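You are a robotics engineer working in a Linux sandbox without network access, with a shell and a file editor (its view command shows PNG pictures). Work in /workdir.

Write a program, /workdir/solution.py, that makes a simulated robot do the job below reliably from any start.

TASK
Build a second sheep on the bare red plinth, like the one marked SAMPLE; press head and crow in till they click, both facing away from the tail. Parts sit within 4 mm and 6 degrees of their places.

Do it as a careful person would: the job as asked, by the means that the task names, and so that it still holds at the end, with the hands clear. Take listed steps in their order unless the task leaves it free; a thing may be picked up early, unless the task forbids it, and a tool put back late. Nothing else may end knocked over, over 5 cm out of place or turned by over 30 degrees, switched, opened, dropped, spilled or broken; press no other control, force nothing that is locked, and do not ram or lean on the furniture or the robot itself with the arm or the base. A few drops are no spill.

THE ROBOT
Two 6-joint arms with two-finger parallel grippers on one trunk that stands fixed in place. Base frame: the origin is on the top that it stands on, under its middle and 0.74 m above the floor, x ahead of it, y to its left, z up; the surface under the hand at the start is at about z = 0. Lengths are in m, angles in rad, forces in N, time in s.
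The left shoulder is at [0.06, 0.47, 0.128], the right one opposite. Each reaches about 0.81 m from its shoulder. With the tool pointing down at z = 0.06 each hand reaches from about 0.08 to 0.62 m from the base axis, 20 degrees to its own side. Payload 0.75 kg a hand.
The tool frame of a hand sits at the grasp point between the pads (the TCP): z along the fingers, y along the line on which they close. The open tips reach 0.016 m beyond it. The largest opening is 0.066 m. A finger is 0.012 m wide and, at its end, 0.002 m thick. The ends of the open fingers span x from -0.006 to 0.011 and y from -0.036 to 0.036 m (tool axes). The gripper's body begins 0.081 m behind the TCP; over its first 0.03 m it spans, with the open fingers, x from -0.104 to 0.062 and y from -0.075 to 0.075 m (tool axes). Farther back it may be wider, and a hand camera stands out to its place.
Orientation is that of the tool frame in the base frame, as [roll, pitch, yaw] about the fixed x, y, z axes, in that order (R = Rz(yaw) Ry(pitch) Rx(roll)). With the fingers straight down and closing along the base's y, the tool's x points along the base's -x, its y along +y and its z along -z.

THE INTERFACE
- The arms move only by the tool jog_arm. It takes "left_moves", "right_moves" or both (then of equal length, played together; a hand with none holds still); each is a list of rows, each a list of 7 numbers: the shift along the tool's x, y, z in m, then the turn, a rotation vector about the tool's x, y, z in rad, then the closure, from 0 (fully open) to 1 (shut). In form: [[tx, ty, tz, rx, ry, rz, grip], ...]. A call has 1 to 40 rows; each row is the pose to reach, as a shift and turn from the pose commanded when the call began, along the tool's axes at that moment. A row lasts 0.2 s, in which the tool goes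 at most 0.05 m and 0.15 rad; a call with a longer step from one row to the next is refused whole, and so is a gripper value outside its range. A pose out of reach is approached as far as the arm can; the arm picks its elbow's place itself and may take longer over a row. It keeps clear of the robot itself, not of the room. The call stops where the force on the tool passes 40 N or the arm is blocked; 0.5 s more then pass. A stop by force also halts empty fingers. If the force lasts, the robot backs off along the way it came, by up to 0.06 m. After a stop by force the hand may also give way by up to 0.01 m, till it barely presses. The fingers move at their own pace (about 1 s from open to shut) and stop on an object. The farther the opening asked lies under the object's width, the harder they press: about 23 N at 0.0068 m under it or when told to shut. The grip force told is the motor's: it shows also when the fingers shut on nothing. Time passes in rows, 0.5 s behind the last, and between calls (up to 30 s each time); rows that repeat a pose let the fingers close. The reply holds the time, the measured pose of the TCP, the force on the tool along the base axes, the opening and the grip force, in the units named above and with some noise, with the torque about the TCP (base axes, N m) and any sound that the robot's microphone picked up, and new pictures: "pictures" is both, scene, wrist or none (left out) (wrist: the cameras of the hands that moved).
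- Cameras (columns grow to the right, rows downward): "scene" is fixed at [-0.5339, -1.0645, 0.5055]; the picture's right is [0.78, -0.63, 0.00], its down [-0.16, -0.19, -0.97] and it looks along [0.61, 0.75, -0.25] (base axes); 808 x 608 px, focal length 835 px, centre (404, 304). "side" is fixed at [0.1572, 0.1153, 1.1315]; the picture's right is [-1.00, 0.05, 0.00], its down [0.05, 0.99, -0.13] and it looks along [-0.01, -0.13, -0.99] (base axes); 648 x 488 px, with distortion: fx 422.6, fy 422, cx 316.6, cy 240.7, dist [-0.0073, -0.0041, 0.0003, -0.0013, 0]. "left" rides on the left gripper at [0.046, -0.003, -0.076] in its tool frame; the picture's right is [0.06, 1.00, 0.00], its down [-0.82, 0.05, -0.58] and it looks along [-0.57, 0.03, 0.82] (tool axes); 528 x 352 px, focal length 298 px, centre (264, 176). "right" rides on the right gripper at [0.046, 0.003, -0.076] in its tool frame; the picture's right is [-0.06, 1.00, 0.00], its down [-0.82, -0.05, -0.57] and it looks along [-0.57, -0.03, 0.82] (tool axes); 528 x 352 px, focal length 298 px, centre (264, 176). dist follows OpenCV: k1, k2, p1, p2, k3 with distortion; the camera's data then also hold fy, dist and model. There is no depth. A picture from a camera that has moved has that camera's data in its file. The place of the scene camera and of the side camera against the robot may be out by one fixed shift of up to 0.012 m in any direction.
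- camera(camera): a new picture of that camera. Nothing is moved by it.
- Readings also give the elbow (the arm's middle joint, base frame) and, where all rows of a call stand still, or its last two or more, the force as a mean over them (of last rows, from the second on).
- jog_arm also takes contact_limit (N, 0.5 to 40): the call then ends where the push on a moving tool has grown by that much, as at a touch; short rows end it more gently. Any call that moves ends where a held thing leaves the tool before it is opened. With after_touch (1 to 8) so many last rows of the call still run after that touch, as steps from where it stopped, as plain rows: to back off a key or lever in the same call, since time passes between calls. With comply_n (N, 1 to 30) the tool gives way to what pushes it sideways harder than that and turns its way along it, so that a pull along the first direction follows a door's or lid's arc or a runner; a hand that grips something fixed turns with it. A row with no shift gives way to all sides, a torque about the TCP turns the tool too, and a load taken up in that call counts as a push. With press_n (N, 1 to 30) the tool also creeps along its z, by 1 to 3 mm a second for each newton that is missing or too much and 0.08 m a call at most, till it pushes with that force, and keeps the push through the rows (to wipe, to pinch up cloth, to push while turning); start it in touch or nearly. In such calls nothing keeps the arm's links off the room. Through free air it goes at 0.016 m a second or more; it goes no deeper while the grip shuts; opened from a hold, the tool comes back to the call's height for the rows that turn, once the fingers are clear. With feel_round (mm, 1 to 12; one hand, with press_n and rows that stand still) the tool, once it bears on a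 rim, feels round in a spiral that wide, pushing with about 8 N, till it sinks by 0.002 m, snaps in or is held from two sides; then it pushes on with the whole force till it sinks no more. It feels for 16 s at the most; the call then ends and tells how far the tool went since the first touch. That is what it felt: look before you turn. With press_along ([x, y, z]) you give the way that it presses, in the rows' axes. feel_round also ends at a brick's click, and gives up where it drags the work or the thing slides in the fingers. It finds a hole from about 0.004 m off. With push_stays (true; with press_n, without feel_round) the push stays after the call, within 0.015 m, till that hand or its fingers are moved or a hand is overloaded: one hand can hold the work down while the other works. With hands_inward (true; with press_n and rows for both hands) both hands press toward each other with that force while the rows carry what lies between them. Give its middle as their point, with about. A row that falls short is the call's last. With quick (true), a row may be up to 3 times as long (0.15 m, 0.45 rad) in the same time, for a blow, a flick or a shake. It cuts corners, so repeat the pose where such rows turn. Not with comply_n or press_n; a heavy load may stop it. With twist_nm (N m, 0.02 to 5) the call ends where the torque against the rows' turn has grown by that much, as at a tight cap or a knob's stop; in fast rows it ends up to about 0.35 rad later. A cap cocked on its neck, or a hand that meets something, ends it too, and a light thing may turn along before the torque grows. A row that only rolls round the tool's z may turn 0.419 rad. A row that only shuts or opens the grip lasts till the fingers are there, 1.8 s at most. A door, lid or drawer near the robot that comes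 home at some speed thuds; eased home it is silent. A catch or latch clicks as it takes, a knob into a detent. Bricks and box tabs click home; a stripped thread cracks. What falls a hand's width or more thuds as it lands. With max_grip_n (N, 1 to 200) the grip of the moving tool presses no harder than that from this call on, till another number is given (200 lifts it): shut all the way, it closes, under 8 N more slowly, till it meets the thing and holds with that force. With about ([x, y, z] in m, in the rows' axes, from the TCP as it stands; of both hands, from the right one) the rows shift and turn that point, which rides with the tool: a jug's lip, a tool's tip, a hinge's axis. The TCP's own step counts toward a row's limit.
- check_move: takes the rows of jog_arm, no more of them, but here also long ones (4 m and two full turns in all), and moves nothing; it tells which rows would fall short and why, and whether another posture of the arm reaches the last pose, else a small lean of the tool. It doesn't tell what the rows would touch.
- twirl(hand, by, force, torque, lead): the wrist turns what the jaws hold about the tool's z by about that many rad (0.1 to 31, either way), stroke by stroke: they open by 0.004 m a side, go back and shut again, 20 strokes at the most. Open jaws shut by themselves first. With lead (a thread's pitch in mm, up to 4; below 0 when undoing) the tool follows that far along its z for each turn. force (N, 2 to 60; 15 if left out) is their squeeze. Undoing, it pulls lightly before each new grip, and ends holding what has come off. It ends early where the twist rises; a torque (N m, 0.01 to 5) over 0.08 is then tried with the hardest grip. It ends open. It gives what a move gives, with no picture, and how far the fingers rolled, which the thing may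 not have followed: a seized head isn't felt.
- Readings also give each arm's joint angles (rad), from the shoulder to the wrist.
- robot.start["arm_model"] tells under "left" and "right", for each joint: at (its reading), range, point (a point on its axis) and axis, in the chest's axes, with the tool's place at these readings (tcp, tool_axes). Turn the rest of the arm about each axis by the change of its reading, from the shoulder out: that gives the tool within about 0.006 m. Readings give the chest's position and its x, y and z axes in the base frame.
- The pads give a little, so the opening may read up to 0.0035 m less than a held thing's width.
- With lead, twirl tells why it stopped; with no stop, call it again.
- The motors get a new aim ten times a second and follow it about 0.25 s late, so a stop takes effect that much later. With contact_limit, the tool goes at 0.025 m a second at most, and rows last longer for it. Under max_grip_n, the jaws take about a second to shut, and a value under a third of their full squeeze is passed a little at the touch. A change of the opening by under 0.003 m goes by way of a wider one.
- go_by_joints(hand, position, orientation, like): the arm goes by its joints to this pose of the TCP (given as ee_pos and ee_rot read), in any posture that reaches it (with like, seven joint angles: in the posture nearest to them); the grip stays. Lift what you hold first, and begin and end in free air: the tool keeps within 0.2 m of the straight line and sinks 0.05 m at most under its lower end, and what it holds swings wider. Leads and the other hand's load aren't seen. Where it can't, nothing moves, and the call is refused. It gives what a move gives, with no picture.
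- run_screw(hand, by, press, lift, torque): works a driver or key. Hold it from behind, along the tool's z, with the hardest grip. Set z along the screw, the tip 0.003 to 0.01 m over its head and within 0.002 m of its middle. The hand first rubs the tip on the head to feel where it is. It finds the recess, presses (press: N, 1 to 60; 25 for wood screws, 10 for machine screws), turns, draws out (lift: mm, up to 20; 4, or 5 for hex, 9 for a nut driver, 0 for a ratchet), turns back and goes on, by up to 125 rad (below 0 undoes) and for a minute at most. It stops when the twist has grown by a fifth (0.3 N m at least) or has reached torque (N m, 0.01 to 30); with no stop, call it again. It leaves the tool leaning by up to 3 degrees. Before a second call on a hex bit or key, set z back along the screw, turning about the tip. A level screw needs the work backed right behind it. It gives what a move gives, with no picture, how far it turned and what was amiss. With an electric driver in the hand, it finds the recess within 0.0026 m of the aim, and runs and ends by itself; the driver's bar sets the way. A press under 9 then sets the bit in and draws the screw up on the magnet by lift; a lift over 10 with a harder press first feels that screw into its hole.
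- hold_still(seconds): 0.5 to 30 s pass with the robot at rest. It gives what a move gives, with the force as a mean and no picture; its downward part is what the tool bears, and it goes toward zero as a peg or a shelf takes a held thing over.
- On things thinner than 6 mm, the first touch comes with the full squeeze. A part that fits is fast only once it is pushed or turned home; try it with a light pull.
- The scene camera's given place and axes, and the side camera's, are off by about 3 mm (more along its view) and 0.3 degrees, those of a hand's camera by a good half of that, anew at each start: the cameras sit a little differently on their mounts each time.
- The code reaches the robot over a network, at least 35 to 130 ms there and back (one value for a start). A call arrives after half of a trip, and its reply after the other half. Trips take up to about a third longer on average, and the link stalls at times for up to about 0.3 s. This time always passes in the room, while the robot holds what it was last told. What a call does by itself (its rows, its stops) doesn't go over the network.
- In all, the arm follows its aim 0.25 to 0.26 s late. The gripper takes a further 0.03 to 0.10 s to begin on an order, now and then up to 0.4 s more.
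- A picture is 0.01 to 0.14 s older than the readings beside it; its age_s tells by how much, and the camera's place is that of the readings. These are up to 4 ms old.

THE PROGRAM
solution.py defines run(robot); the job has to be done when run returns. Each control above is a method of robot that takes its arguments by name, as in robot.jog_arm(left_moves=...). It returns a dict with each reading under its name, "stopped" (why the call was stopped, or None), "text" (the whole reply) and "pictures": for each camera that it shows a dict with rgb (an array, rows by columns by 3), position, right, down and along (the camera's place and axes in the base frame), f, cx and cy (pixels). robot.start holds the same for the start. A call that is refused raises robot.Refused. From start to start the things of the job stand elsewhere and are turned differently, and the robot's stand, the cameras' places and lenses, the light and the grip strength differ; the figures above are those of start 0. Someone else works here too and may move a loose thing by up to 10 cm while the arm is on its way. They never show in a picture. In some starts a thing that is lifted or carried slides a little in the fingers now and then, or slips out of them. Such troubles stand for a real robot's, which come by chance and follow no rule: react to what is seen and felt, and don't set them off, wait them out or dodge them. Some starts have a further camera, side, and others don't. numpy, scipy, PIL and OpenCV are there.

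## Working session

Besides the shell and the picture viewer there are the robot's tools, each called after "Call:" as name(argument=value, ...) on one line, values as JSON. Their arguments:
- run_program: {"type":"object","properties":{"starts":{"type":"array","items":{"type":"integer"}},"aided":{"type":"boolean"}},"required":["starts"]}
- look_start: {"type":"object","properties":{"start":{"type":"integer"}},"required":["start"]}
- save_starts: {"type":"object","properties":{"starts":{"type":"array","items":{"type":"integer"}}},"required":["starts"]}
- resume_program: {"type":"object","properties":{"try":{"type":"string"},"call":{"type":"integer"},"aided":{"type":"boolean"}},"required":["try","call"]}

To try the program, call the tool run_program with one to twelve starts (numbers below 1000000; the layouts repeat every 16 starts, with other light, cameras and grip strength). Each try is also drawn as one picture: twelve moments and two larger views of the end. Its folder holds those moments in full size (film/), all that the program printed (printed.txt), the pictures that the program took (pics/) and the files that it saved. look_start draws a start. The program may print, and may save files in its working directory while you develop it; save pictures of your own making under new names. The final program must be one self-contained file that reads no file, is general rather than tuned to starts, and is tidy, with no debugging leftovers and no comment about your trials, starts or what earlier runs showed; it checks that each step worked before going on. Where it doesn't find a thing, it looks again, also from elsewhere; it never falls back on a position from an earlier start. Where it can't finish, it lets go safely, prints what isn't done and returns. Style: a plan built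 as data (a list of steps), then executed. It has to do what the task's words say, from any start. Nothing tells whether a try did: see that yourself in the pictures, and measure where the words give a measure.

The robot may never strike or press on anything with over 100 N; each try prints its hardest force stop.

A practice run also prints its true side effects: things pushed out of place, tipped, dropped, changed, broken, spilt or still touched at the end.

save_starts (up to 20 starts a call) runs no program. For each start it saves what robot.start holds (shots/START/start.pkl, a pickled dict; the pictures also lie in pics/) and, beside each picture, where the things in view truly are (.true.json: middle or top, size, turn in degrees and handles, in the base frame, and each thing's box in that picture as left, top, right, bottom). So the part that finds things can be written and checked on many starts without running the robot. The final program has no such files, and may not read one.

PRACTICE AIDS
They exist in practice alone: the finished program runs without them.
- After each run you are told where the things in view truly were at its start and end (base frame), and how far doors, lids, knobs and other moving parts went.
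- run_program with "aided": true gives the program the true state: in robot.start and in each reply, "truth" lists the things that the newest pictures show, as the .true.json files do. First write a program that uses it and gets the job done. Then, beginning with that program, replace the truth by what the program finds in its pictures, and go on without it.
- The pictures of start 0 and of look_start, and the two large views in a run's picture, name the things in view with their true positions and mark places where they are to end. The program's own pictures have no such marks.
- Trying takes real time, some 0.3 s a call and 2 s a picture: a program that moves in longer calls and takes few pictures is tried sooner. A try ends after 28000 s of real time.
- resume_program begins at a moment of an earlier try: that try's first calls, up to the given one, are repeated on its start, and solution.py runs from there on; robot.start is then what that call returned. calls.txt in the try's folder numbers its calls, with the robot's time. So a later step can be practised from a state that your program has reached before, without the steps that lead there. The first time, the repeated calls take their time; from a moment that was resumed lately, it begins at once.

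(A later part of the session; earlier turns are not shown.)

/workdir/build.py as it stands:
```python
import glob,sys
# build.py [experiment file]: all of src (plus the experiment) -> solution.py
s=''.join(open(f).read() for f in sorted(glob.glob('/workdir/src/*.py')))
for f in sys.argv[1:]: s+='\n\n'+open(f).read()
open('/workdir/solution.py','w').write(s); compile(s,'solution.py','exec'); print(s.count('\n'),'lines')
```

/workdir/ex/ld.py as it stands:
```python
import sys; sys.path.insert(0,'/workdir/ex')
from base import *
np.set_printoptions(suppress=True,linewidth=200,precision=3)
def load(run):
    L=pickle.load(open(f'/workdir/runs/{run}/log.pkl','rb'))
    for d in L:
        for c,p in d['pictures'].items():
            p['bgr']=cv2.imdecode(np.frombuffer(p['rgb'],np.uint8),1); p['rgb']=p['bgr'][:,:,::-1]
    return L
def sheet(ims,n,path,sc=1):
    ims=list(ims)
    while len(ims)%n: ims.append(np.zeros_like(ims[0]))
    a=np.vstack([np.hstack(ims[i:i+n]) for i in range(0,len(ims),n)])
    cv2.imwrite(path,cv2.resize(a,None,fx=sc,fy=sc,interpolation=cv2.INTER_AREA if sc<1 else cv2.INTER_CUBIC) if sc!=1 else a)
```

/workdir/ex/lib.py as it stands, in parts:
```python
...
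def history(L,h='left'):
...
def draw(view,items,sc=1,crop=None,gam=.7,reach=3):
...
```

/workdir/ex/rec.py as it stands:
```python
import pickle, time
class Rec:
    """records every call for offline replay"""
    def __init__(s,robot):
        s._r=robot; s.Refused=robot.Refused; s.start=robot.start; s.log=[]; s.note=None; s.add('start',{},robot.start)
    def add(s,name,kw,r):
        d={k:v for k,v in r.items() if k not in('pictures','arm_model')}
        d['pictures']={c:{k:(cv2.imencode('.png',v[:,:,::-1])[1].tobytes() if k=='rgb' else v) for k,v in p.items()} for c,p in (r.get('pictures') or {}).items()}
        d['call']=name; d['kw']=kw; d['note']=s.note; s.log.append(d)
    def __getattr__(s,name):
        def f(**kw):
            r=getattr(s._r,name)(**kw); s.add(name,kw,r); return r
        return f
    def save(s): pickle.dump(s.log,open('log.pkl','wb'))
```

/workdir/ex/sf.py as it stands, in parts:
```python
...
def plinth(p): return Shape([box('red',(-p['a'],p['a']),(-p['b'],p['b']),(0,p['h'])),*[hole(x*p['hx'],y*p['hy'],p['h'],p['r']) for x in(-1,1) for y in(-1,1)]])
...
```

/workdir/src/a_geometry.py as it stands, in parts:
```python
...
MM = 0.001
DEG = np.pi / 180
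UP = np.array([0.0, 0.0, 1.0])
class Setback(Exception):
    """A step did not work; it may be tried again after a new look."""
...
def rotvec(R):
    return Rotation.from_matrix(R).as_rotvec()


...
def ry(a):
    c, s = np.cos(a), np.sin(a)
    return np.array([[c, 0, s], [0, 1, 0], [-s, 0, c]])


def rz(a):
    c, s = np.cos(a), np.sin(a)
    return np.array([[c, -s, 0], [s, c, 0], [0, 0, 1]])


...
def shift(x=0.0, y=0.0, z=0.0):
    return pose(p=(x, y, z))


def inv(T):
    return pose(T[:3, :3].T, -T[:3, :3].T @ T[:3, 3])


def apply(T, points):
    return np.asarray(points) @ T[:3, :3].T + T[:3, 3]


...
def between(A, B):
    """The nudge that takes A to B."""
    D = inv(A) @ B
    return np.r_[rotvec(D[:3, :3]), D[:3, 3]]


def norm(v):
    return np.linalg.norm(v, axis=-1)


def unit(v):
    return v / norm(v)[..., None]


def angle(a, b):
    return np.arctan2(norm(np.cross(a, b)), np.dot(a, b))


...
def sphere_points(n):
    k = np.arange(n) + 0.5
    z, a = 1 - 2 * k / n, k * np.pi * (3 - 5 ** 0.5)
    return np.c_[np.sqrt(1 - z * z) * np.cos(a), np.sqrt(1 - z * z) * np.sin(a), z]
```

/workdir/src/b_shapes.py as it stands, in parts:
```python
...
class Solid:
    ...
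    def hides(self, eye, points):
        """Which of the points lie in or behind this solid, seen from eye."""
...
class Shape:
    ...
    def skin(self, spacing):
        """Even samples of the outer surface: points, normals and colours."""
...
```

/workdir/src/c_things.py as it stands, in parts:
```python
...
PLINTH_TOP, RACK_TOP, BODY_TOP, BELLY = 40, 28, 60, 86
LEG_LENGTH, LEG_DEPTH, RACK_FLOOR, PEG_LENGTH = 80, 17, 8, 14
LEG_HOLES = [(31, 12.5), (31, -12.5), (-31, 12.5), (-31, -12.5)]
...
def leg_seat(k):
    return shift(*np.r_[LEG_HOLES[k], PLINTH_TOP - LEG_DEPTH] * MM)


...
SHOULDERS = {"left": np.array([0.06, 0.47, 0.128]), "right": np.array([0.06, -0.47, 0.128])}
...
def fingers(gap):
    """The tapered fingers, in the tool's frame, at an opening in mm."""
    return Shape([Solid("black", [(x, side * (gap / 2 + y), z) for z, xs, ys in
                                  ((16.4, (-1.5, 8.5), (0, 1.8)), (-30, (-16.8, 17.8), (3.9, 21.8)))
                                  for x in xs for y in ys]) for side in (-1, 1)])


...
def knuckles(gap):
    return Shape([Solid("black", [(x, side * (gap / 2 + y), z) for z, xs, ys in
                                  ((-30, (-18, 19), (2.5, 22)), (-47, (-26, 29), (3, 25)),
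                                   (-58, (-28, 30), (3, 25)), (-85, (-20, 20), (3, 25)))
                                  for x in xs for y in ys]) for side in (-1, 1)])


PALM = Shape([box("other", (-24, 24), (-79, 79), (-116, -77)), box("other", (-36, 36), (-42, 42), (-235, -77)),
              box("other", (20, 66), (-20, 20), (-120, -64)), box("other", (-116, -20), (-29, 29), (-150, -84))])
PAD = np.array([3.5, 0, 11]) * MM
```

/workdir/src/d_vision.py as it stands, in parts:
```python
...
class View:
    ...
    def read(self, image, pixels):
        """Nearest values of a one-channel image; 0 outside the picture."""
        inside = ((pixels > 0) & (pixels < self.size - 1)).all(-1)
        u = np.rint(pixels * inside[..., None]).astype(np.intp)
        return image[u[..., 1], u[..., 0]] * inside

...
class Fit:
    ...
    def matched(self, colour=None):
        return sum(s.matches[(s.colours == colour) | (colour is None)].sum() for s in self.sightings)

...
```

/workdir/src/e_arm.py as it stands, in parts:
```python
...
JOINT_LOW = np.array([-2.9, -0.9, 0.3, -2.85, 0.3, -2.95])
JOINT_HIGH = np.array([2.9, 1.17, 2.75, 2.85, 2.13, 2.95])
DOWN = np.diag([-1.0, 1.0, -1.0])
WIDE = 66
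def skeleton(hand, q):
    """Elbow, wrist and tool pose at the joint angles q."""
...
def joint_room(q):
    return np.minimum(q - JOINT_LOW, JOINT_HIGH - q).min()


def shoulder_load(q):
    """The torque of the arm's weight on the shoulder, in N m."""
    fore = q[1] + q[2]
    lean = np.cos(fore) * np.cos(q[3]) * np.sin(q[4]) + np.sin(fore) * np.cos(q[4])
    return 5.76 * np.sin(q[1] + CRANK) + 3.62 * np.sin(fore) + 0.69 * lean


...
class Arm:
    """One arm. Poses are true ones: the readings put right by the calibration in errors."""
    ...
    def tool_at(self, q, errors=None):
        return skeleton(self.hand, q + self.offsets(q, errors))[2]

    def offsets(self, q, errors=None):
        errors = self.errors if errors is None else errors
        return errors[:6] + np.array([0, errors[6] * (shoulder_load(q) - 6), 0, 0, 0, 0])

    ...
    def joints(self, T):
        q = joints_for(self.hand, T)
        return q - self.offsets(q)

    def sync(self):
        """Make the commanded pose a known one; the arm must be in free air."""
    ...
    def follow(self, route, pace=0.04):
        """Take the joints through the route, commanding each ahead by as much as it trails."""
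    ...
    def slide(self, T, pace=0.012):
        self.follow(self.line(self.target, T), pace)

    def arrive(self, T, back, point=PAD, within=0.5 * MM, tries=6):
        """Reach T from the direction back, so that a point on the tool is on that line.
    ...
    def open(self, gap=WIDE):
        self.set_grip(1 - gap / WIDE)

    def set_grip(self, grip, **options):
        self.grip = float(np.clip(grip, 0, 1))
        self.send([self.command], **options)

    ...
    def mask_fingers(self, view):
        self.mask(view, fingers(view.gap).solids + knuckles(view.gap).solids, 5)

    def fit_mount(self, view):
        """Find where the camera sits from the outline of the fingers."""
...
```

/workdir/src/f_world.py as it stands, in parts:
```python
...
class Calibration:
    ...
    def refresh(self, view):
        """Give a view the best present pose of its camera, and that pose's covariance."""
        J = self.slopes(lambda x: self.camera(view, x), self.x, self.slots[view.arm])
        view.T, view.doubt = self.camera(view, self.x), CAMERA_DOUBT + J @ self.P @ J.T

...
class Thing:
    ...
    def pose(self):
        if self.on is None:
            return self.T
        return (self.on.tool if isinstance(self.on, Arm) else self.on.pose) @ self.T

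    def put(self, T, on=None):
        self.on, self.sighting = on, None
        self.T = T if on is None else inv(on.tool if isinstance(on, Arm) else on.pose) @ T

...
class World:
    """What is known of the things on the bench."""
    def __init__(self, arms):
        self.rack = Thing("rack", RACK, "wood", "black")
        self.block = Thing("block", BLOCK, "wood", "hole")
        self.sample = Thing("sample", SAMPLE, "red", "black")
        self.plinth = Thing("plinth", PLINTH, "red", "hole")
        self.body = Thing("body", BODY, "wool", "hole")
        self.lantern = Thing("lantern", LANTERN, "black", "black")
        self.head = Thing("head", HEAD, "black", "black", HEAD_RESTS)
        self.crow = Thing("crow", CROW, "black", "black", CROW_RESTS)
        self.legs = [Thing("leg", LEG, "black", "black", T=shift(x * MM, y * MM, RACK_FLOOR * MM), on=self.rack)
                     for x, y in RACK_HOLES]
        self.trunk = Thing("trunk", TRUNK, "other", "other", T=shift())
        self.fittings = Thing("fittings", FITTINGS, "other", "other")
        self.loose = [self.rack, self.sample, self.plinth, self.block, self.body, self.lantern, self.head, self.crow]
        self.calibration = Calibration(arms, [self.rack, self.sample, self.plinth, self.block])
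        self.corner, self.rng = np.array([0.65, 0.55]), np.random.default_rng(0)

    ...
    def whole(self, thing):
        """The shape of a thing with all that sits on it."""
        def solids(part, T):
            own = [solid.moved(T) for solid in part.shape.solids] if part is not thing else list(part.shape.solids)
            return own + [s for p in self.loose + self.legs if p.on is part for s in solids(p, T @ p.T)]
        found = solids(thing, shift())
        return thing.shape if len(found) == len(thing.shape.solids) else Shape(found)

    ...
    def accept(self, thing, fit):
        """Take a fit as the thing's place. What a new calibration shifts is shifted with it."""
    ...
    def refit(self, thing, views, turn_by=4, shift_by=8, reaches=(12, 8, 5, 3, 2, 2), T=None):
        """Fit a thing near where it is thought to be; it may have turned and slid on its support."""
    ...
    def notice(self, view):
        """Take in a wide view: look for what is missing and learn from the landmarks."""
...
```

```bash
cd /workdir && cat > ex/k.py <<'E'
from lib import *
def jac(h,q):
    T=skeleton(h,q)[2]; J=np.zeros((6,6))
    for k in range(6):
        U=skeleton(h,q+1e-6*np.eye(6)[k])[2]; J[:,k]=np.r_[U[:3,3]-T[:3,3],rotvec(U[:3,:3]@T[:3,:3].T)]/1e-6
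    return J
for run in sys.argv[1:]:
    L=load(run); H=history(L); X=[];Y=[];G=[]
    for i,c,q,d in H:
        if d['stopped']: continue
        X.append(c-q); Y.append(jac('left',q).T@np.r_[d['left_contact_force'],d['left_torque']]); G.append(shoulder_load(q))
    X,Y,G=map(np.array,(X,Y,G)); o=run+f' n={len(X)}'
    for k in range(6):
        A=np.c_[X[:,k],np.ones(len(X)),G-6]; c=np.linalg.lstsq(A,Y[:,k],rcond=None)[0]; o+=f"\n  j{k} K={c[0]:.1f} c={c[1]:.2f} g={c[2]:.2f} res={np.std(A@c-Y[:,k]):.3f} sd={Y[:,k].std():.3f}"
    print(o)
E
export OMP_NUM_THREADS=1; python ex/k.py 008_start1 008_start5 009_start10
```

```text
008_start1 n=47
  j0 K=-55.8 c=-0.16 g=-0.20 res=0.270 sd=0.331
  j1 K=-7.4 c=-0.18 g=-0.02 res=1.222 sd=1.229
  j2 K=-257.8 c=-2.16 g=-0.48 res=1.765 sd=3.111
  j3 K=-19.4 c=-0.00 g=-0.00 res=0.137 sd=0.158
  j4 K=-8.4 c=-0.84 g=-0.18 res=2.060 sd=2.064
  j5 K=-4.9 c=-0.00 g=-0.00 res=0.025 sd=0.035
008_start5 n=47
  j0 K=-33.5 c=-0.02 g=0.07 res=0.262 sd=0.284
  j1 K=-16.5 c=-0.11 g=0.03 res=1.117 sd=1.155
  j2 K=-274.5 c=-1.08 g=0.37 res=1.615 sd=2.710
  j3 K=-5.3 c=0.02 g=0.02 res=0.142 sd=0.144
  j4 K=63.3 c=-0.38 g=-0.04 res=1.668 sd=1.717
  j5 K=-2.6 c=0.00 g=0.00 res=0.026 sd=0.029
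009_start10 n=93
  j0 K=-28.8 c=0.03 g=0.04 res=0.223 sd=0.230
  j1 K=-15.5 c=-0.15 g=-0.37 res=0.851 sd=0.877
  j2 K=-350.6 c=-2.41 g=-0.41 res=1.417 sd=2.308
  j3 K=-11.7 c=0.02 g=0.04 res=0.108 sd=0.112
  j4 K=84.8 c=-0.67 g=-0.77 res=1.329 sd=1.390
  j5 K=-0.7 c=0.01 g=0.01 res=0.026 sd=0.026
```

```bash
cd /workdir && cat > src/g_space.py <<'E'


# ------------------------------------------------------------- free space

MARGIN = 0.02


@functools.cache
def hand_balls(gap):
    """Balls that cover the hand, in the tool's frame: their centres and radii."""
    centres, radii = [], []
    for shape, spacing, radius in ((fingers(1), 0.0025, 0), (knuckles(1), 0.006, 0.002), (PALM, 0.012, 0.005)):
        points = np.vstack([shape.skin(spacing)[0], shape.points])
        if shape is not PALM:
            points[:, 1] += np.sign(points[:, 1]) * (gap - 1) / 2 * MM
        centres.append(points)
        radii.append(np.full(len(points), float(radius)))
    return np.vstack(centres), np.concatenate(radii)


def link_balls(hand, q):
    """Balls that cover the arm from the crank of the upper arm to the hand."""
    elbow, wrist, T = skeleton(hand, q)
    crank = SHOULDERS[hand] + (rz(q[0]) @ ry(q[1]))[:, 2] * 0.3
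    centres = np.vstack([crank, np.linspace(elbow, wrist, 9), wrist + 0.04 * T[:3, 2]])
    return centres, np.r_[0.035, 0.045, 0.03, 0.03, 0.03, 0.03, 0.04, 0.042, 0.045, 0.045, 0.045]


def arm_shape(arm):
    centres, radii = link_balls(arm.hand, arm.q)
    tool = apply(arm.tool, np.vstack([PALM.points, fingers(WIDE).points]))
    forearm = (centres[:, None] + radii[:, None, None] * sphere_points(30)).reshape(-1, 3)
    return Shape([Solid("other", points / MM) for points in (tool, forearm)])


class Space:
    """The room round one arm, with the spared things left out."""

    def __init__(self, world, arm, spared=()):
        self.arm, self.corner = arm, world.corner
        found = [(t.shape, t.pose) for t in world.things if t not in spared and t.on is not arm]
        found += [(arm_shape(other), shift()) for other in world.arms if other is not arm]
        self.obstacles = [(shape, inv(T)) for shape, T in found]
        self.middles = np.array([apply(T, shape.middle) for shape, T in found])
        self.radii = np.array([shape.radius for shape, _ in found])

    def balls_clearance(self, centres, radii, horizon, floor=True):
        low, high = (centres - radii[:, None]).min(0), (centres + radii[:, None]).max(0)
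        least = min(horizon, *(self.corner - high[:2]), low[2] if floor else horizon)
        for k in np.nonzero(norm(self.middles - self.middles.clip(low, high)) < self.radii + horizon)[0]:
            shape, back = self.obstacles[k]
            least = min(least, shape.clearance(apply(back, centres), radii, horizon))
        return least

    def thing_clearance(self, shape, T, horizon=MARGIN, floor=True):
        points = shape.skin(shape.radius / 14)[0]
        return self.balls_clearance(apply(T, points), np.zeros(len(points)), horizon, floor)

    def clearance(self, q, gap=None, horizon=MARGIN, laden=True):
        """How far arm, hand and load are from everything, at the joint readings q."""
        q = q + self.arm.offsets(q)
        T, load = skeleton(self.arm.hand, q)[2], self.arm.load
        centres, radii = hand_balls(round(self.arm.gap if gap is None else gap))
        return min(self.balls_clearance(apply(T, centres), radii, horizon),
                   self.balls_clearance(*link_balls(self.arm.hand, q), horizon),
                   self.thing_clearance(load.shape, T @ load.T, horizon) if load and laden else horizon)

    def reaches(self, T, gap, horizon=MARGIN):
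        """The hand's clearance at a tool pose; negative also where that is out of reach."""
        q = self.arm.joints(T)
        return self.clearance(q, gap, horizon, laden=False) if joint_room(q) > 0.03 else -1

    def raised(self, q, height):
        """Joint angles with the tool lifted to a height, leaning or drawn in if it must."""
        T = self.arm.tool_at(q)
        T[2, 3] = max(T[2, 3], height)
        return self.arm.joints(T).clip(JOINT_LOW + 0.02, JOINT_HIGH - 0.02)

    def detours(self, a, b):
        yield []
        heights = [self.arm.tool_at(q)[2, 3] for q in (a, b)]
        for rise in (0, 0.04, 0.09, 0.15, 0.22):
            top = max(heights) + rise
            first, last = ([self.raised(q, z + (top - z) * t) for t in (0.5, 1)] for q, z in zip((a, b), heights))
            yield [self.raised((a + b) / 2, top)]
            yield first + last[::-1]
            yield first + [self.raised((a + b) / 2, top)] + last[::-1]
        rng = np.random.default_rng(0)
        for attempt in range(150):
            size = (0.15 + attempt / 150) * np.array([0.5, 0.4, 0.4, 0.6, 0.6, 0.6])
            vias = [self.raised(q + size * rng.normal(size=6), z + rng.uniform(0, 0.2))
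                    for q, z in zip((a, b), heights)]
            yield vias

    def route(self, a, b):
        """Joint angles that lead from a to b with a margin, which tapers toward close ends."""
        ends = [(self.arm.tool_at(q)[:3, 3], self.clearance(q) - 2 * MM) for q in (a, b)]

        def clear(q):
            place = self.arm.tool_at(q)[:3, 3]
            return self.clearance(q) >= min(0.9 * MARGIN, *(room + 0.2 * norm(place - p) for p, room in ends))

        for vias in self.detours(a, b):
            legs = zip([a, *vias], [*vias, b])
            marks = np.vstack([np.linspace(p, q, 2 + int(np.abs(q - p) @ [40, 40, 30, 15, 15, 8])) for p, q in legs])
            if all(clear(q) for q in marks[np.argsort(np.arange(len(marks)) * 0.382 % 1)]):
                return [q for q in vias for _ in range(2)] + [b]
        raise Setback(f"no free way for the {self.arm.hand} arm")

    def hidden(self, eye, points):
        """The share of the points that the things hide from an eye."""
        covered = np.zeros(len(points), bool)
        for shape, back in self.obstacles:
            seen = apply(back, eye), apply(back, points)
            for solid in shape.solids:
                covered |= solid.hides(*seen)
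        return covered.mean()

    def viewpoint(self, points, distance, row=150, apart_from=(), lowest=0.0):
        """Joint angles for a clear view of the points, from a direction unlike the given ones."""
        arm, target, options = self.arm, points.mean(0), []
        ray = arm.mount[:3, :3] @ unit(np.array([0, (row - 176) / 298, 1]))
        for azimuth, tilt, far in itertools.product(np.arange(24) * 15, range(-40, 31, 10), (1, 1.25)):
            R = rz(azimuth * DEG) @ ry(-tilt * DEG) @ DOWN
            T = pose(R, target - R @ (arm.mount[:3, 3] + far * distance * ray))
            q, line = arm.joints(T), R @ ray
            if joint_room(q) > 0.06 and T[2, 3] > lowest:
                likeness_of_views = sum(max(0, 0.7 - angle(line, other)) for other in apart_from)
                cost = 0.15 * np.abs(q - arm.q) @ [2, 2, 2, 1, 1, 0.7] + angle(line, -UP) ** 2 + far
                options.append((cost + 4 * likeness_of_views, q, apply(T, arm.mount[:3, 3])))
        best, best_cost = None, np.inf
        for cost, q, eye in sorted(options, key=lambda option: option[0]):
            if cost < best_cost and self.clearance(q) >= MARGIN:
                cost += 4 * self.hidden(eye, points)
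                if cost < best_cost:
                    best, best_cost = q, cost
        return best
E
cat > src/h_grips.py <<'E'


# ------------------------------------------------------------------- grips

@dataclass
class Grip:
    """The tool's pose in a thing's frame; the thing's width there and the opening to come with, in mm."""
    T: np.ndarray
    width: float
    opening: float
    cost: float = 0.0


def pinch(centre, closing, pointing):
    """The tool pose with the pads on a centre, given in mm."""
    R = np.column_stack([np.cross(closing, pointing), closing, pointing])
    return pose(R, np.array(centre) * MM - R @ PAD)


def round_grips(T, heights, width, opening, slopes):
    """Grips across the z axis of a thing at T; the slope is the tool's from that axis."""
    up = T[2, :3]
    level = np.arctan2(up[0], -up[1])
    sides = np.arange(24) * 15 if abs(up[2]) > 0.85 else np.add.outer((0, 180), (-24, -12, 0, 12, 24)).ravel()
    for side, slope, height in itertools.product(sides, slopes, heights):
        R = rz(level + side * DEG - np.pi / 2) @ ry(slope * DEG)
        yield Grip(pinch((0, 0, height), R[:, 1], -R[:, 2]), width, opening)


def top_grips(centre, width, opening, slopes=(0,)):
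    """Grips from above that close along a thing's y axis."""
    for side, slope in itertools.product((0, np.pi), slopes):
        R = rz(side) @ ry(slope * DEG)
        yield Grip(pinch(centre, R[:, 1], -R[:, 2]), width, opening, abs(slope) / 30)
E
sed -i 's/        self.calibration = Calibration(arms, /        self.arms = arms\n        self.calibration = Calibration(arms, /' src/f_world.py
cat > ex/e5.py <<'E'
def survey(W,arms):
    L,R=arms
    for a in (R,L): a.sync()
    T=R.tool.copy()
    if T[1,3]>-.2: T[:2,3]=SHOULDERS['right'][:2]+.42*unit(T[:2,3]-SHOULDERS['right'][:2])
    T[2,3]=.31; R.slide(T,.04)
    R.follow([R.joints(pose(DOWN,(.33,-.47,.31)))])
    for p in [(.30,.30),(.48,.22),(.42,0),(.17,.05),(.30,.12)]:
        S=Space(W,L); q=S.viewpoint(np.array([[*p,0]]),.4,lowest=.265); L.follow([q]); v=snap(W,L); W.notice(v)
    print([t.name for t in W.loose if t.T is None],np.degrees(L.errors).round(2))
def snap(W,a):
    v=a.snap()
    if a.grey is None: a.grey=v.grey
    if a.mount_support<.7 and v.gap>60: a.fit_mount(v)
    a.mask_fingers(v); W.calibration.refresh(v); return v
def travel(W,a,q): a.follow(Space(W,a).route(a.aim,q))
def track(W,t,v,**k):
    f=W.refit(t,[v],**k); d=between(t.pose,v.T@f.sightings[-1].T); print(f' {t.name} s={f.support:.2f}/{f.matched():.0f}',np.degrees(d[:3]).round(1),(d[3:]/MM).round(1)); W.accept(t,f); return f
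def run(robot):
    robot=Rec(robot); t0=time.time(); np.set_printoptions(suppress=True,linewidth=150)
    try:
        L,R=arms=[Arm(robot,'left'),Arm(robot,'right')]; W=World(arms); survey(W,arms)
        for k,leg in enumerate(W.legs):
            robot.note=('leg',k); L.open()
            S=Space(W,L,[leg]); G=[(min(S.reaches(leg.pose@g.T,30),.012)*50+min(joint_room(L.joints(leg.pose@g.T)),.3)-.05*np.abs(L.joints(leg.pose@g.T)-L.q).sum(),g) for g in round_grips(leg.pose,[66],10,30,[0])]
            g=max(G,key=lambda x:x[0])[1]
            travel(W,L,L.joints(shift(z=.05)@leg.pose@g.T)); v=snap(W,L); track(W,W.rack,v); 
            L.open(30); T=leg.pose@g.T; L.slide(shift(z=.008)@T); m=L.arrive(T,UP); v=snap(W,L); track(W,leg,v,turn_by=2,shift_by=2)
            L.set_grip(1); print(k,'miss',(m/MM).round(1),'gap',round(L.gap,1)); leg.put(leg.pose,L); L.load=leg
            L.slide(shift(z=.045)@L.target); v=snap(W,L); track(W,leg,v,turn_by=3,shift_by=2)
            S=Space(W,L,[W.plinth]); O=[W.plinth.pose@leg_seat(k)@pose(rz(a*15*DEG)) for a in range(24)]
            sc=[min(S.reaches(P@inv(leg.T),30),.012)*50+min(joint_room(L.joints(P@inv(leg.T))),.3)-.05*np.abs(L.joints(P@inv(leg.T))-L.q).sum() for P in O]
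            seat=inv(W.plinth.pose)@O[int(np.argmax(sc))]
            goal=lambda h: W.plinth.pose@seat@shift(z=(LEG_DEPTH+h)*MM)@inv(leg.T)
            travel(W,L,L.joints(goal(30))); v=snap(W,L); track(W,W.plinth,v); track(W,leg,v,turn_by=2,shift_by=1)
            tip=apply(leg.T,[0,0,0]); L.slide(goal(10)); m=L.arrive(goal(3),UP,tip); v=snap(W,L); track(W,W.plinth,v,turn_by=1,shift_by=2)
            print(' miss',(m/MM).round(1),end=' at ')
            for h in (-3,-8,-13,-17,-20,-24,-28):
                L.slide(goal(h),.005); print((apply(inv(W.plinth.pose@leg_seat(k))@L.tool,tip)/MM-[0,0,LEG_DEPTH]).round(1),round(L.force[2]),end=' ')
            print(); v=snap(W,L); track(W,leg,v,turn_by=2,shift_by=3)
            L.slide(goal(-17),.005); L.open(30); L.load=None; leg.put(W.plinth.pose@seat,W.plinth); L.slide(shift(z=.05)@L.target); L.open(); v=snap(W,L)
            track(W,W.plinth,v,turn_by=1,shift_by=2); track(W,leg,v,turn_by=3,shift_by=2)
    finally:
        robot.save(); print('wall',time.time()-t0)
E
python build.py ex/rec.py ex/e5.py
```

```text
1233 lines
```

Call:
run_program(starts=[0], aided=true)

```text
start 0: the program ran to its end; ended at 172 s after 142 calls; force stops 0; side effects: none; picture: runs/010_start0/film.png
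truly, at the start (base frame, m): red drilled plinth middle [0.322, 0.173, 0.02], turned 179.0 degrees; black dowel leg middle [0.199, 0.366, 0.048], turned -90.0 degrees; black dowel leg middle [0.251, 0.366, 0.048], turned -90.0 degrees; black dowel leg middle [0.199, 0.314, 0.048], turned -90.0 degrees; black dowel leg middle [0.251, 0.314, 0.048], turned -90.0 degrees; woolly sheep body middle [0.4, 0.369, 0.03], turned -97.0 degrees; black sheep head middle [0.103, -0.097, 0.012], turned -7.0 degrees; wooden crow middle [0.149, 0.069, 0.009], turned 65.0 degrees; cracked chimney middle [0.265, -0.405, 0.062], turned -90.0 degrees; yellow acorn finial middle [0.317, -0.25, 0.175], turned -90.0 degrees; yellow acorn finial middle [0.224, -0.304, 0.175], turned -90.0 degrees; scrap tray middle [0.275, -0.54, 0.015], turned -90.0 degrees; leaflet middle [0.584, -0.33, 0.133], turned -90.0 degrees; round lantern roof middle [0.255, -0.25, 0.189], turned -90.0 degrees; white chimney middle [0.255, -0.25, 0.086], turned -90.0 degrees; black candle lantern middle [0.255, -0.25, 0.084], turned -90.0 degrees
truly, at the end (base frame, m): red drilled plinth middle [0.323, 0.173, 0.02], turned 180.0 degrees; black dowel leg middle [0.292, 0.16, 0.06], turned -84.0 degrees; black dowel leg middle [0.292, 0.185, 0.06], turned -124.0 degrees; black dowel leg middle [0.354, 0.16, 0.06], turned -79.0 degrees; black dowel leg middle [0.354, 0.185, 0.06], turned -95.0 degrees; woolly sheep body middle [0.4, 0.369, 0.03], turned -97.0 degrees; black sheep head middle [0.103, -0.097, 0.012], turned -7.0 degrees; wooden crow middle [0.149, 0.069, 0.009], turned 65.0 degrees; yellow acorn finial middle [0.224, -0.304, 0.175], turned -90.0 degrees; finished sample sheep middle [0.529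, 0.129, 0.097], turned -82.0 degrees; yellow acorn finial middle [0.317, -0.25, 0.175], turned -90.0 degrees; cracked chimney middle [0.265, -0.405, 0.062], turned -90.0 degrees; round lantern roof middle [0.255, -0.25, 0.189], turned -90.0 degrees; scrap tray middle [0.275, -0.54, 0.015], turned -90.0 degrees; yellow acorn finial middle [0.224, -0.196, 0.175], turned -90.0 degrees; white chimney middle [0.255, -0.25, 0.086], turned -90.0 degrees
 1.3 -0.1] [-1.4  0.1 -0.1]
 plinth s=0.93/112 [ 0.1 -0.  -0.1] [ 0.4 -0.5  1. ]
 leg s=0.61/30 [0.  0.3 0. ] [-0.5  0.1 -0.1]
 plinth s=0.89/104 [ 0.  0. -0.] [-0.2 -0.2 -0.2]
 miss [-0.1 -0.5  0.7] at [ 0.6 -0.8 -1. ] 7 [ 0.  -0.7 -6.8] 4 [ -0.   -0.5 -12.3] 4 [  0.   -0.9 -15.2] 5 [ -0.   -0.8 -18.6] 5 [  0.5  -1.7 -19.6] 14 [  0.6  -2.6 -21.6] 14 
 leg s=0.39/10 [-0.6 -0.   0.1] [-1.4 -0.5  0.4]
 plinth s=0.86/149 [ 0.  -0.1  0. ] [ 0.2 -0.1  0.3]
 leg s=0.56/20 [ 0.1  0.1 -0. ] [ 0.4 -0.1 -0.1]
 rack s=0.90/232 [ 0.1 -0.   0. ] [-0.1  0.2  0.1]
 leg s=0.78/43 [-0.1 -0.2 -0.1] [ 1.2 -0.4  1.1]
1 miss [0.3 0.3 0.3] gap 8.6
 leg s=0.79/38 [-0.1  1.3  0.3] [-1.5 -0.1 -0.1]
 plinth s=0.95/116 [-0.   0.1 -0.2] [-0.1 -0.3 -0.5]
 leg s=0.53/25 [0.1 0.1 0. ] [-0.3  0.2 -0. ]
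 plinth s=0.91/109 [ 0.1 -0.  -0.3] [ 0.  -0.5  0.5]
 miss [-0.3  0.3  0. ] at [ 0.2 -0.5 -0.4] 8 [ 0.4 -0.9 -5.6] 4 [  0.   -0.8 -11.2] 5 [  0.1  -0.8 -15.4] 4 [ -0.3  -0.6 -18.4] 5 [  0.8  -1.5 -19.3] 12 [  1.2  -2.4 -21. ] 14 
 leg s=0.24/5 [-0.2 -0.1  0. ] [-1.5 -0.   0.1]
 plinth s=0.86/175 [-0.   0.   0.5] [ 0.3  0.8 -0.3]
 leg s=0.36/11 [ 0.4 -0.   0.1] [ 0.   0.4 -0. ]
 rack s=0.88/138 [-0. -0. -0.] [-0.3  0.1 -0. ]
 leg s=0.77/44 [ 0.1 -0.3  0.1] [1.2 0.2 1.1]
2 miss [-0.3  0.1 -0.1] gap 8.6
 leg s=0.73/37 [-0.5  0.2 -0.3] [-0.2 -1.3 -0.4]
 plinth s=0.71/138 [-0.1 -0.2  0.1] [-0.2 -0.1  0.2]
 leg s=0.72/35 [-0.1  0.7  0.2] [-1.1 -0.2 -0.2]
 plinth s=0.65/117 [-0.   0.  -0.1] [ 0.1 -0.2  0. ]
 miss [-0.2 -0.3 -0.9] at [-0.7  0.1 -3.7] 4 [-0.8 -0.2 -8.4] 5 [ -0.8   0.  -13.4] 5 [ -0.8  -0.  -17.7] 5 [ -0.9   0.  -19.3] 7 [  0.   -1.8 -19.6] 14 [  0.3  -2.2 -21.8] 15 
 leg s=0.16/5 [-0.2 -0.1  0. ] [-0.9 -0.7  0.1]
 plinth s=0.70/155 [ 0.   0.1 -0. ] [-0.1  0.2 -0.3]
 leg s=0.46/16 [-0.1  0.2 -0. ] [ 0.6  0.  -0.1]
 rack s=0.87/114 [ 0.  -0.  -0.2] [ 0.4 -0.4 -0.3]
 leg s=0.81/47 [-0.  -0.2 -0. ] [0.7 0.  1. ]
3 miss [-0.2 -0.4 -0.1] gap 8.8
 leg s=0.72/34 [-0.2  0.9  0.2] [-1.2 -0.5 -0.1]
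 plinth s=0.74/121 [-0.  -0.   0.1] [ 0.  -0.1  0.1]
 leg s=0.72/28 [0.1 0.  0. ] [-0.2  0.2 -0.1]
 plinth s=0.74/108 [ 0.  -0.   0.3] [-0.1 -0.1  0. ]
 miss [-0.6  0.2 -0.8] at [-0.3 -0.3 -2.1] 5 [-0.5  0.  -7.6] 6 [ -0.5   0.2 -12. ] 5 [ -0.1  -0.3 -16.5] 4 [ -0.6  -0.3 -19. ] 9 [  0.2  -1.4 -19.2] 13 [  0.6  -2.6 -20.8] 15 
 leg s=0.30/7 [-0.1 -0.1  0.1] [-1.4 -0.2  0.1]
 plinth s=0.71/150 [-0.   0.1 -0.2] [ 0.7 -0.1  0. ]
 leg s=0.38/12 [ 0.2  0.2 -0. ] [ 0.5 -0.  -0.1]
wall 283.69875288009644
```

```bash
cd /workdir && cat ex/ld.py && sed -i 's/LEG_LENGTH, LEG_DEPTH, RACK_FLOOR, PEG_LENGTH = 80, 17, 8, 14/LEG_LENGTH, LEG_DEPTH, RACK_FLOOR, PEG_LENGTH = 80, 20, 8, 14/' src/c_things.py && cat >> ex/lib.py <<'E'
class Replayer:
    class Refused(Exception): pass
    def __init__(s,L): s.L=L; s.start=L[0]; s.i=0; s.note=None
    def save(s): pass
    def __getattr__(s,name):
        def f(**kw):
            s.i+=1
            if s.i>=len(s.L): raise SystemExit('log ends')
            d=s.L[s.i]
            if d['call']!=name: raise SystemExit(f'call {s.i}: {name} != {d["call"]}')
            return d
        return f
E
cat > ex/r5.py <<'E'
from lib import *
import io,contextlib
exec(open('/workdir/ex/e5.py').read()); LEG_DEPTH=20
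Rec=lambda r:r; ims=[]; t_=track
def track(W,t,v,**k):
    f=t_(W,t,v,**k); ims.append(draw(v,[(W.whole(t),f.sightings[-1].T)])); return f
with contextlib.redirect_stdout(io.StringIO()): run(Replayer(load('010_start0')))
sheet(ims[9:18],3,'v/a.png')
E
export OMP_NUM_THREADS=1; time python ex/r5.py; head -5 runs/010_start0/printed.txt
```

```text
import sys; sys.path.insert(0,'/workdir/ex')
from base import *
np.set_printoptions(suppress=True,linewidth=200,precision=3)
def load(run):
    L=pickle.load(open(f'/workdir/runs/{run}/log.pkl','rb'))
    for d in L:
        for c,p in d['pictures'].items():
            p['bgr']=cv2.imdecode(np.frombuffer(p['rgb'],np.uint8),1); p['rgb']=p['bgr'][:,:,::-1]
    return L
def sheet(ims,n,path,sc=1):
    ims=list(ims)
    while len(ims)%n: ims.append(np.zeros_like(ims[0]))
    a=np.vstack([np.hstack(ims[i:i+n]) for i in range(0,len(ims),n)])
    cv2.imwrite(path,cv2.resize(a,None,fx=sc,fy=sc,interpolation=cv2.INTER_AREA if sc<1 else cv2.INTER_CUBIC) if sc!=1 else a)
['lantern', 'head'] [ 0.    0.08 -0.26  2.04  0.21  4.81  0.01]
 rack s=0.89/203 [ 0.1 -0.1 -0.1] [1.8 1.4 1.6]
 leg s=0.77/41 [ 0.1 -0.3 -0.3] [ 1.  -0.3  1.1]
0 miss [-0.1 -0.3  0.5] gap 8.6
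 leg s=0.80/39 [-0.3  1.3 -0.1] [-1.4  0.1 -0.1]call 32: jog_arm != camera

real	0m9.327s
user	0m8.964s
sys	0m0.221s
```

View /workdir/v/a.png

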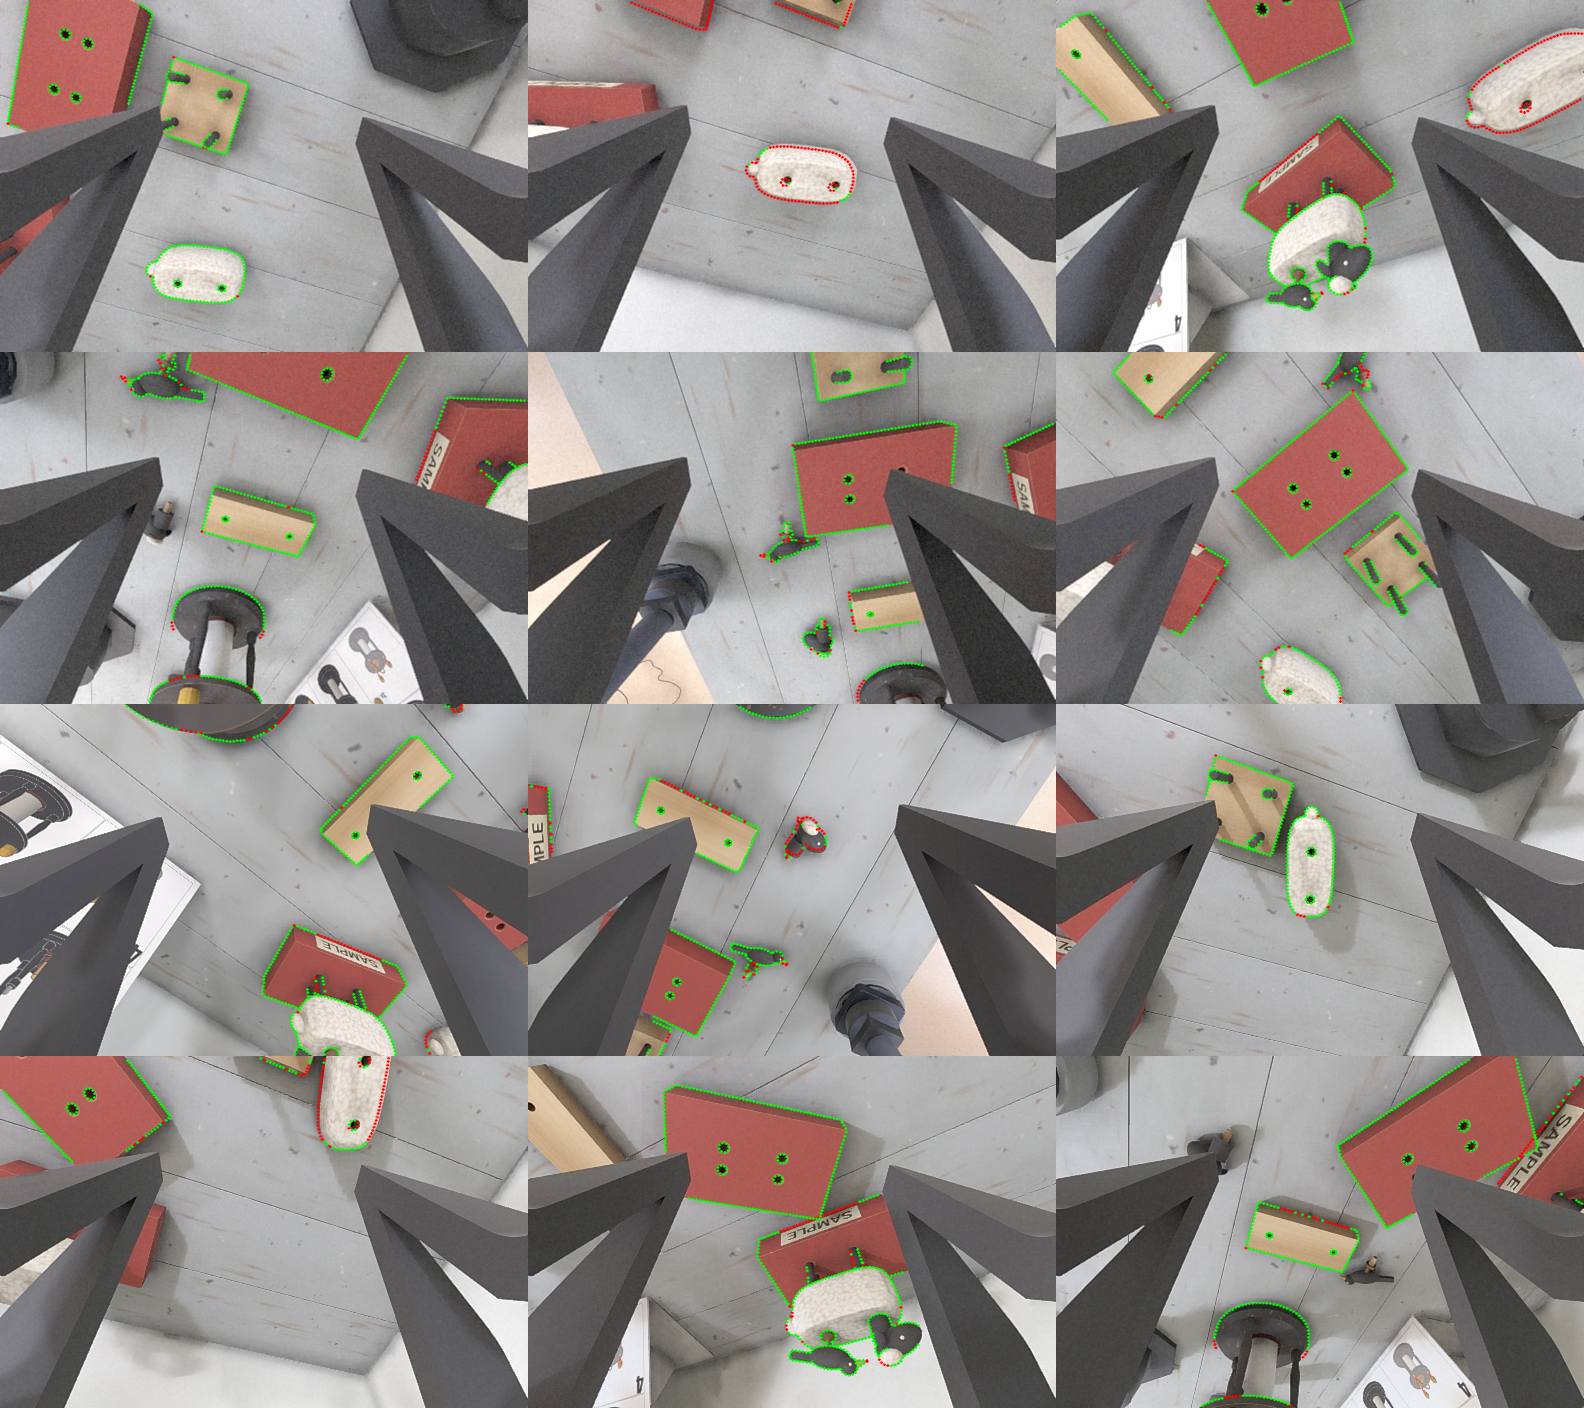

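```bash
cd /workdir && python - <<'E'
s=open('ex/lib.py').read(); s=s[:s.index('class Replayer')]
s+='''class Replayer:
    class Refused(Exception): pass
    def __init__(s,L): s.L=L; s.start=s.last=L[0]; s.i=0; s.note=None; s.arms=[]
    def save(s): pass
    def camera(s,camera):
        while True:
            s.i+=1
            if s.i>=len(s.L): raise SystemExit('log ends')
            d=s.L[s.i]
            if d['call']=='camera': return d
            s.last=d
            for a in s.arms: a.read(d)
    def __getattr__(s,name):
        def f(**kw):
            if s.i+1>=len(s.L): raise SystemExit('log ends')
            if s.L[s.i+1]['call']!='camera': s.i+=1; s.last=s.L[s.i]
            return s.last
        return f
_ai=Arm.__init__
def _ai2(self,robot,hand):
    _ai(self,robot,hand)
    if isinstance(robot,Replayer): robot.arms.append(self)
Arm.__init__=_ai2
'''
open('ex/lib.py','w').write(s)
E
export OMP_NUM_THREADS=1; rm v/a.png; python ex/r5.py
```

```text
(no output)
```

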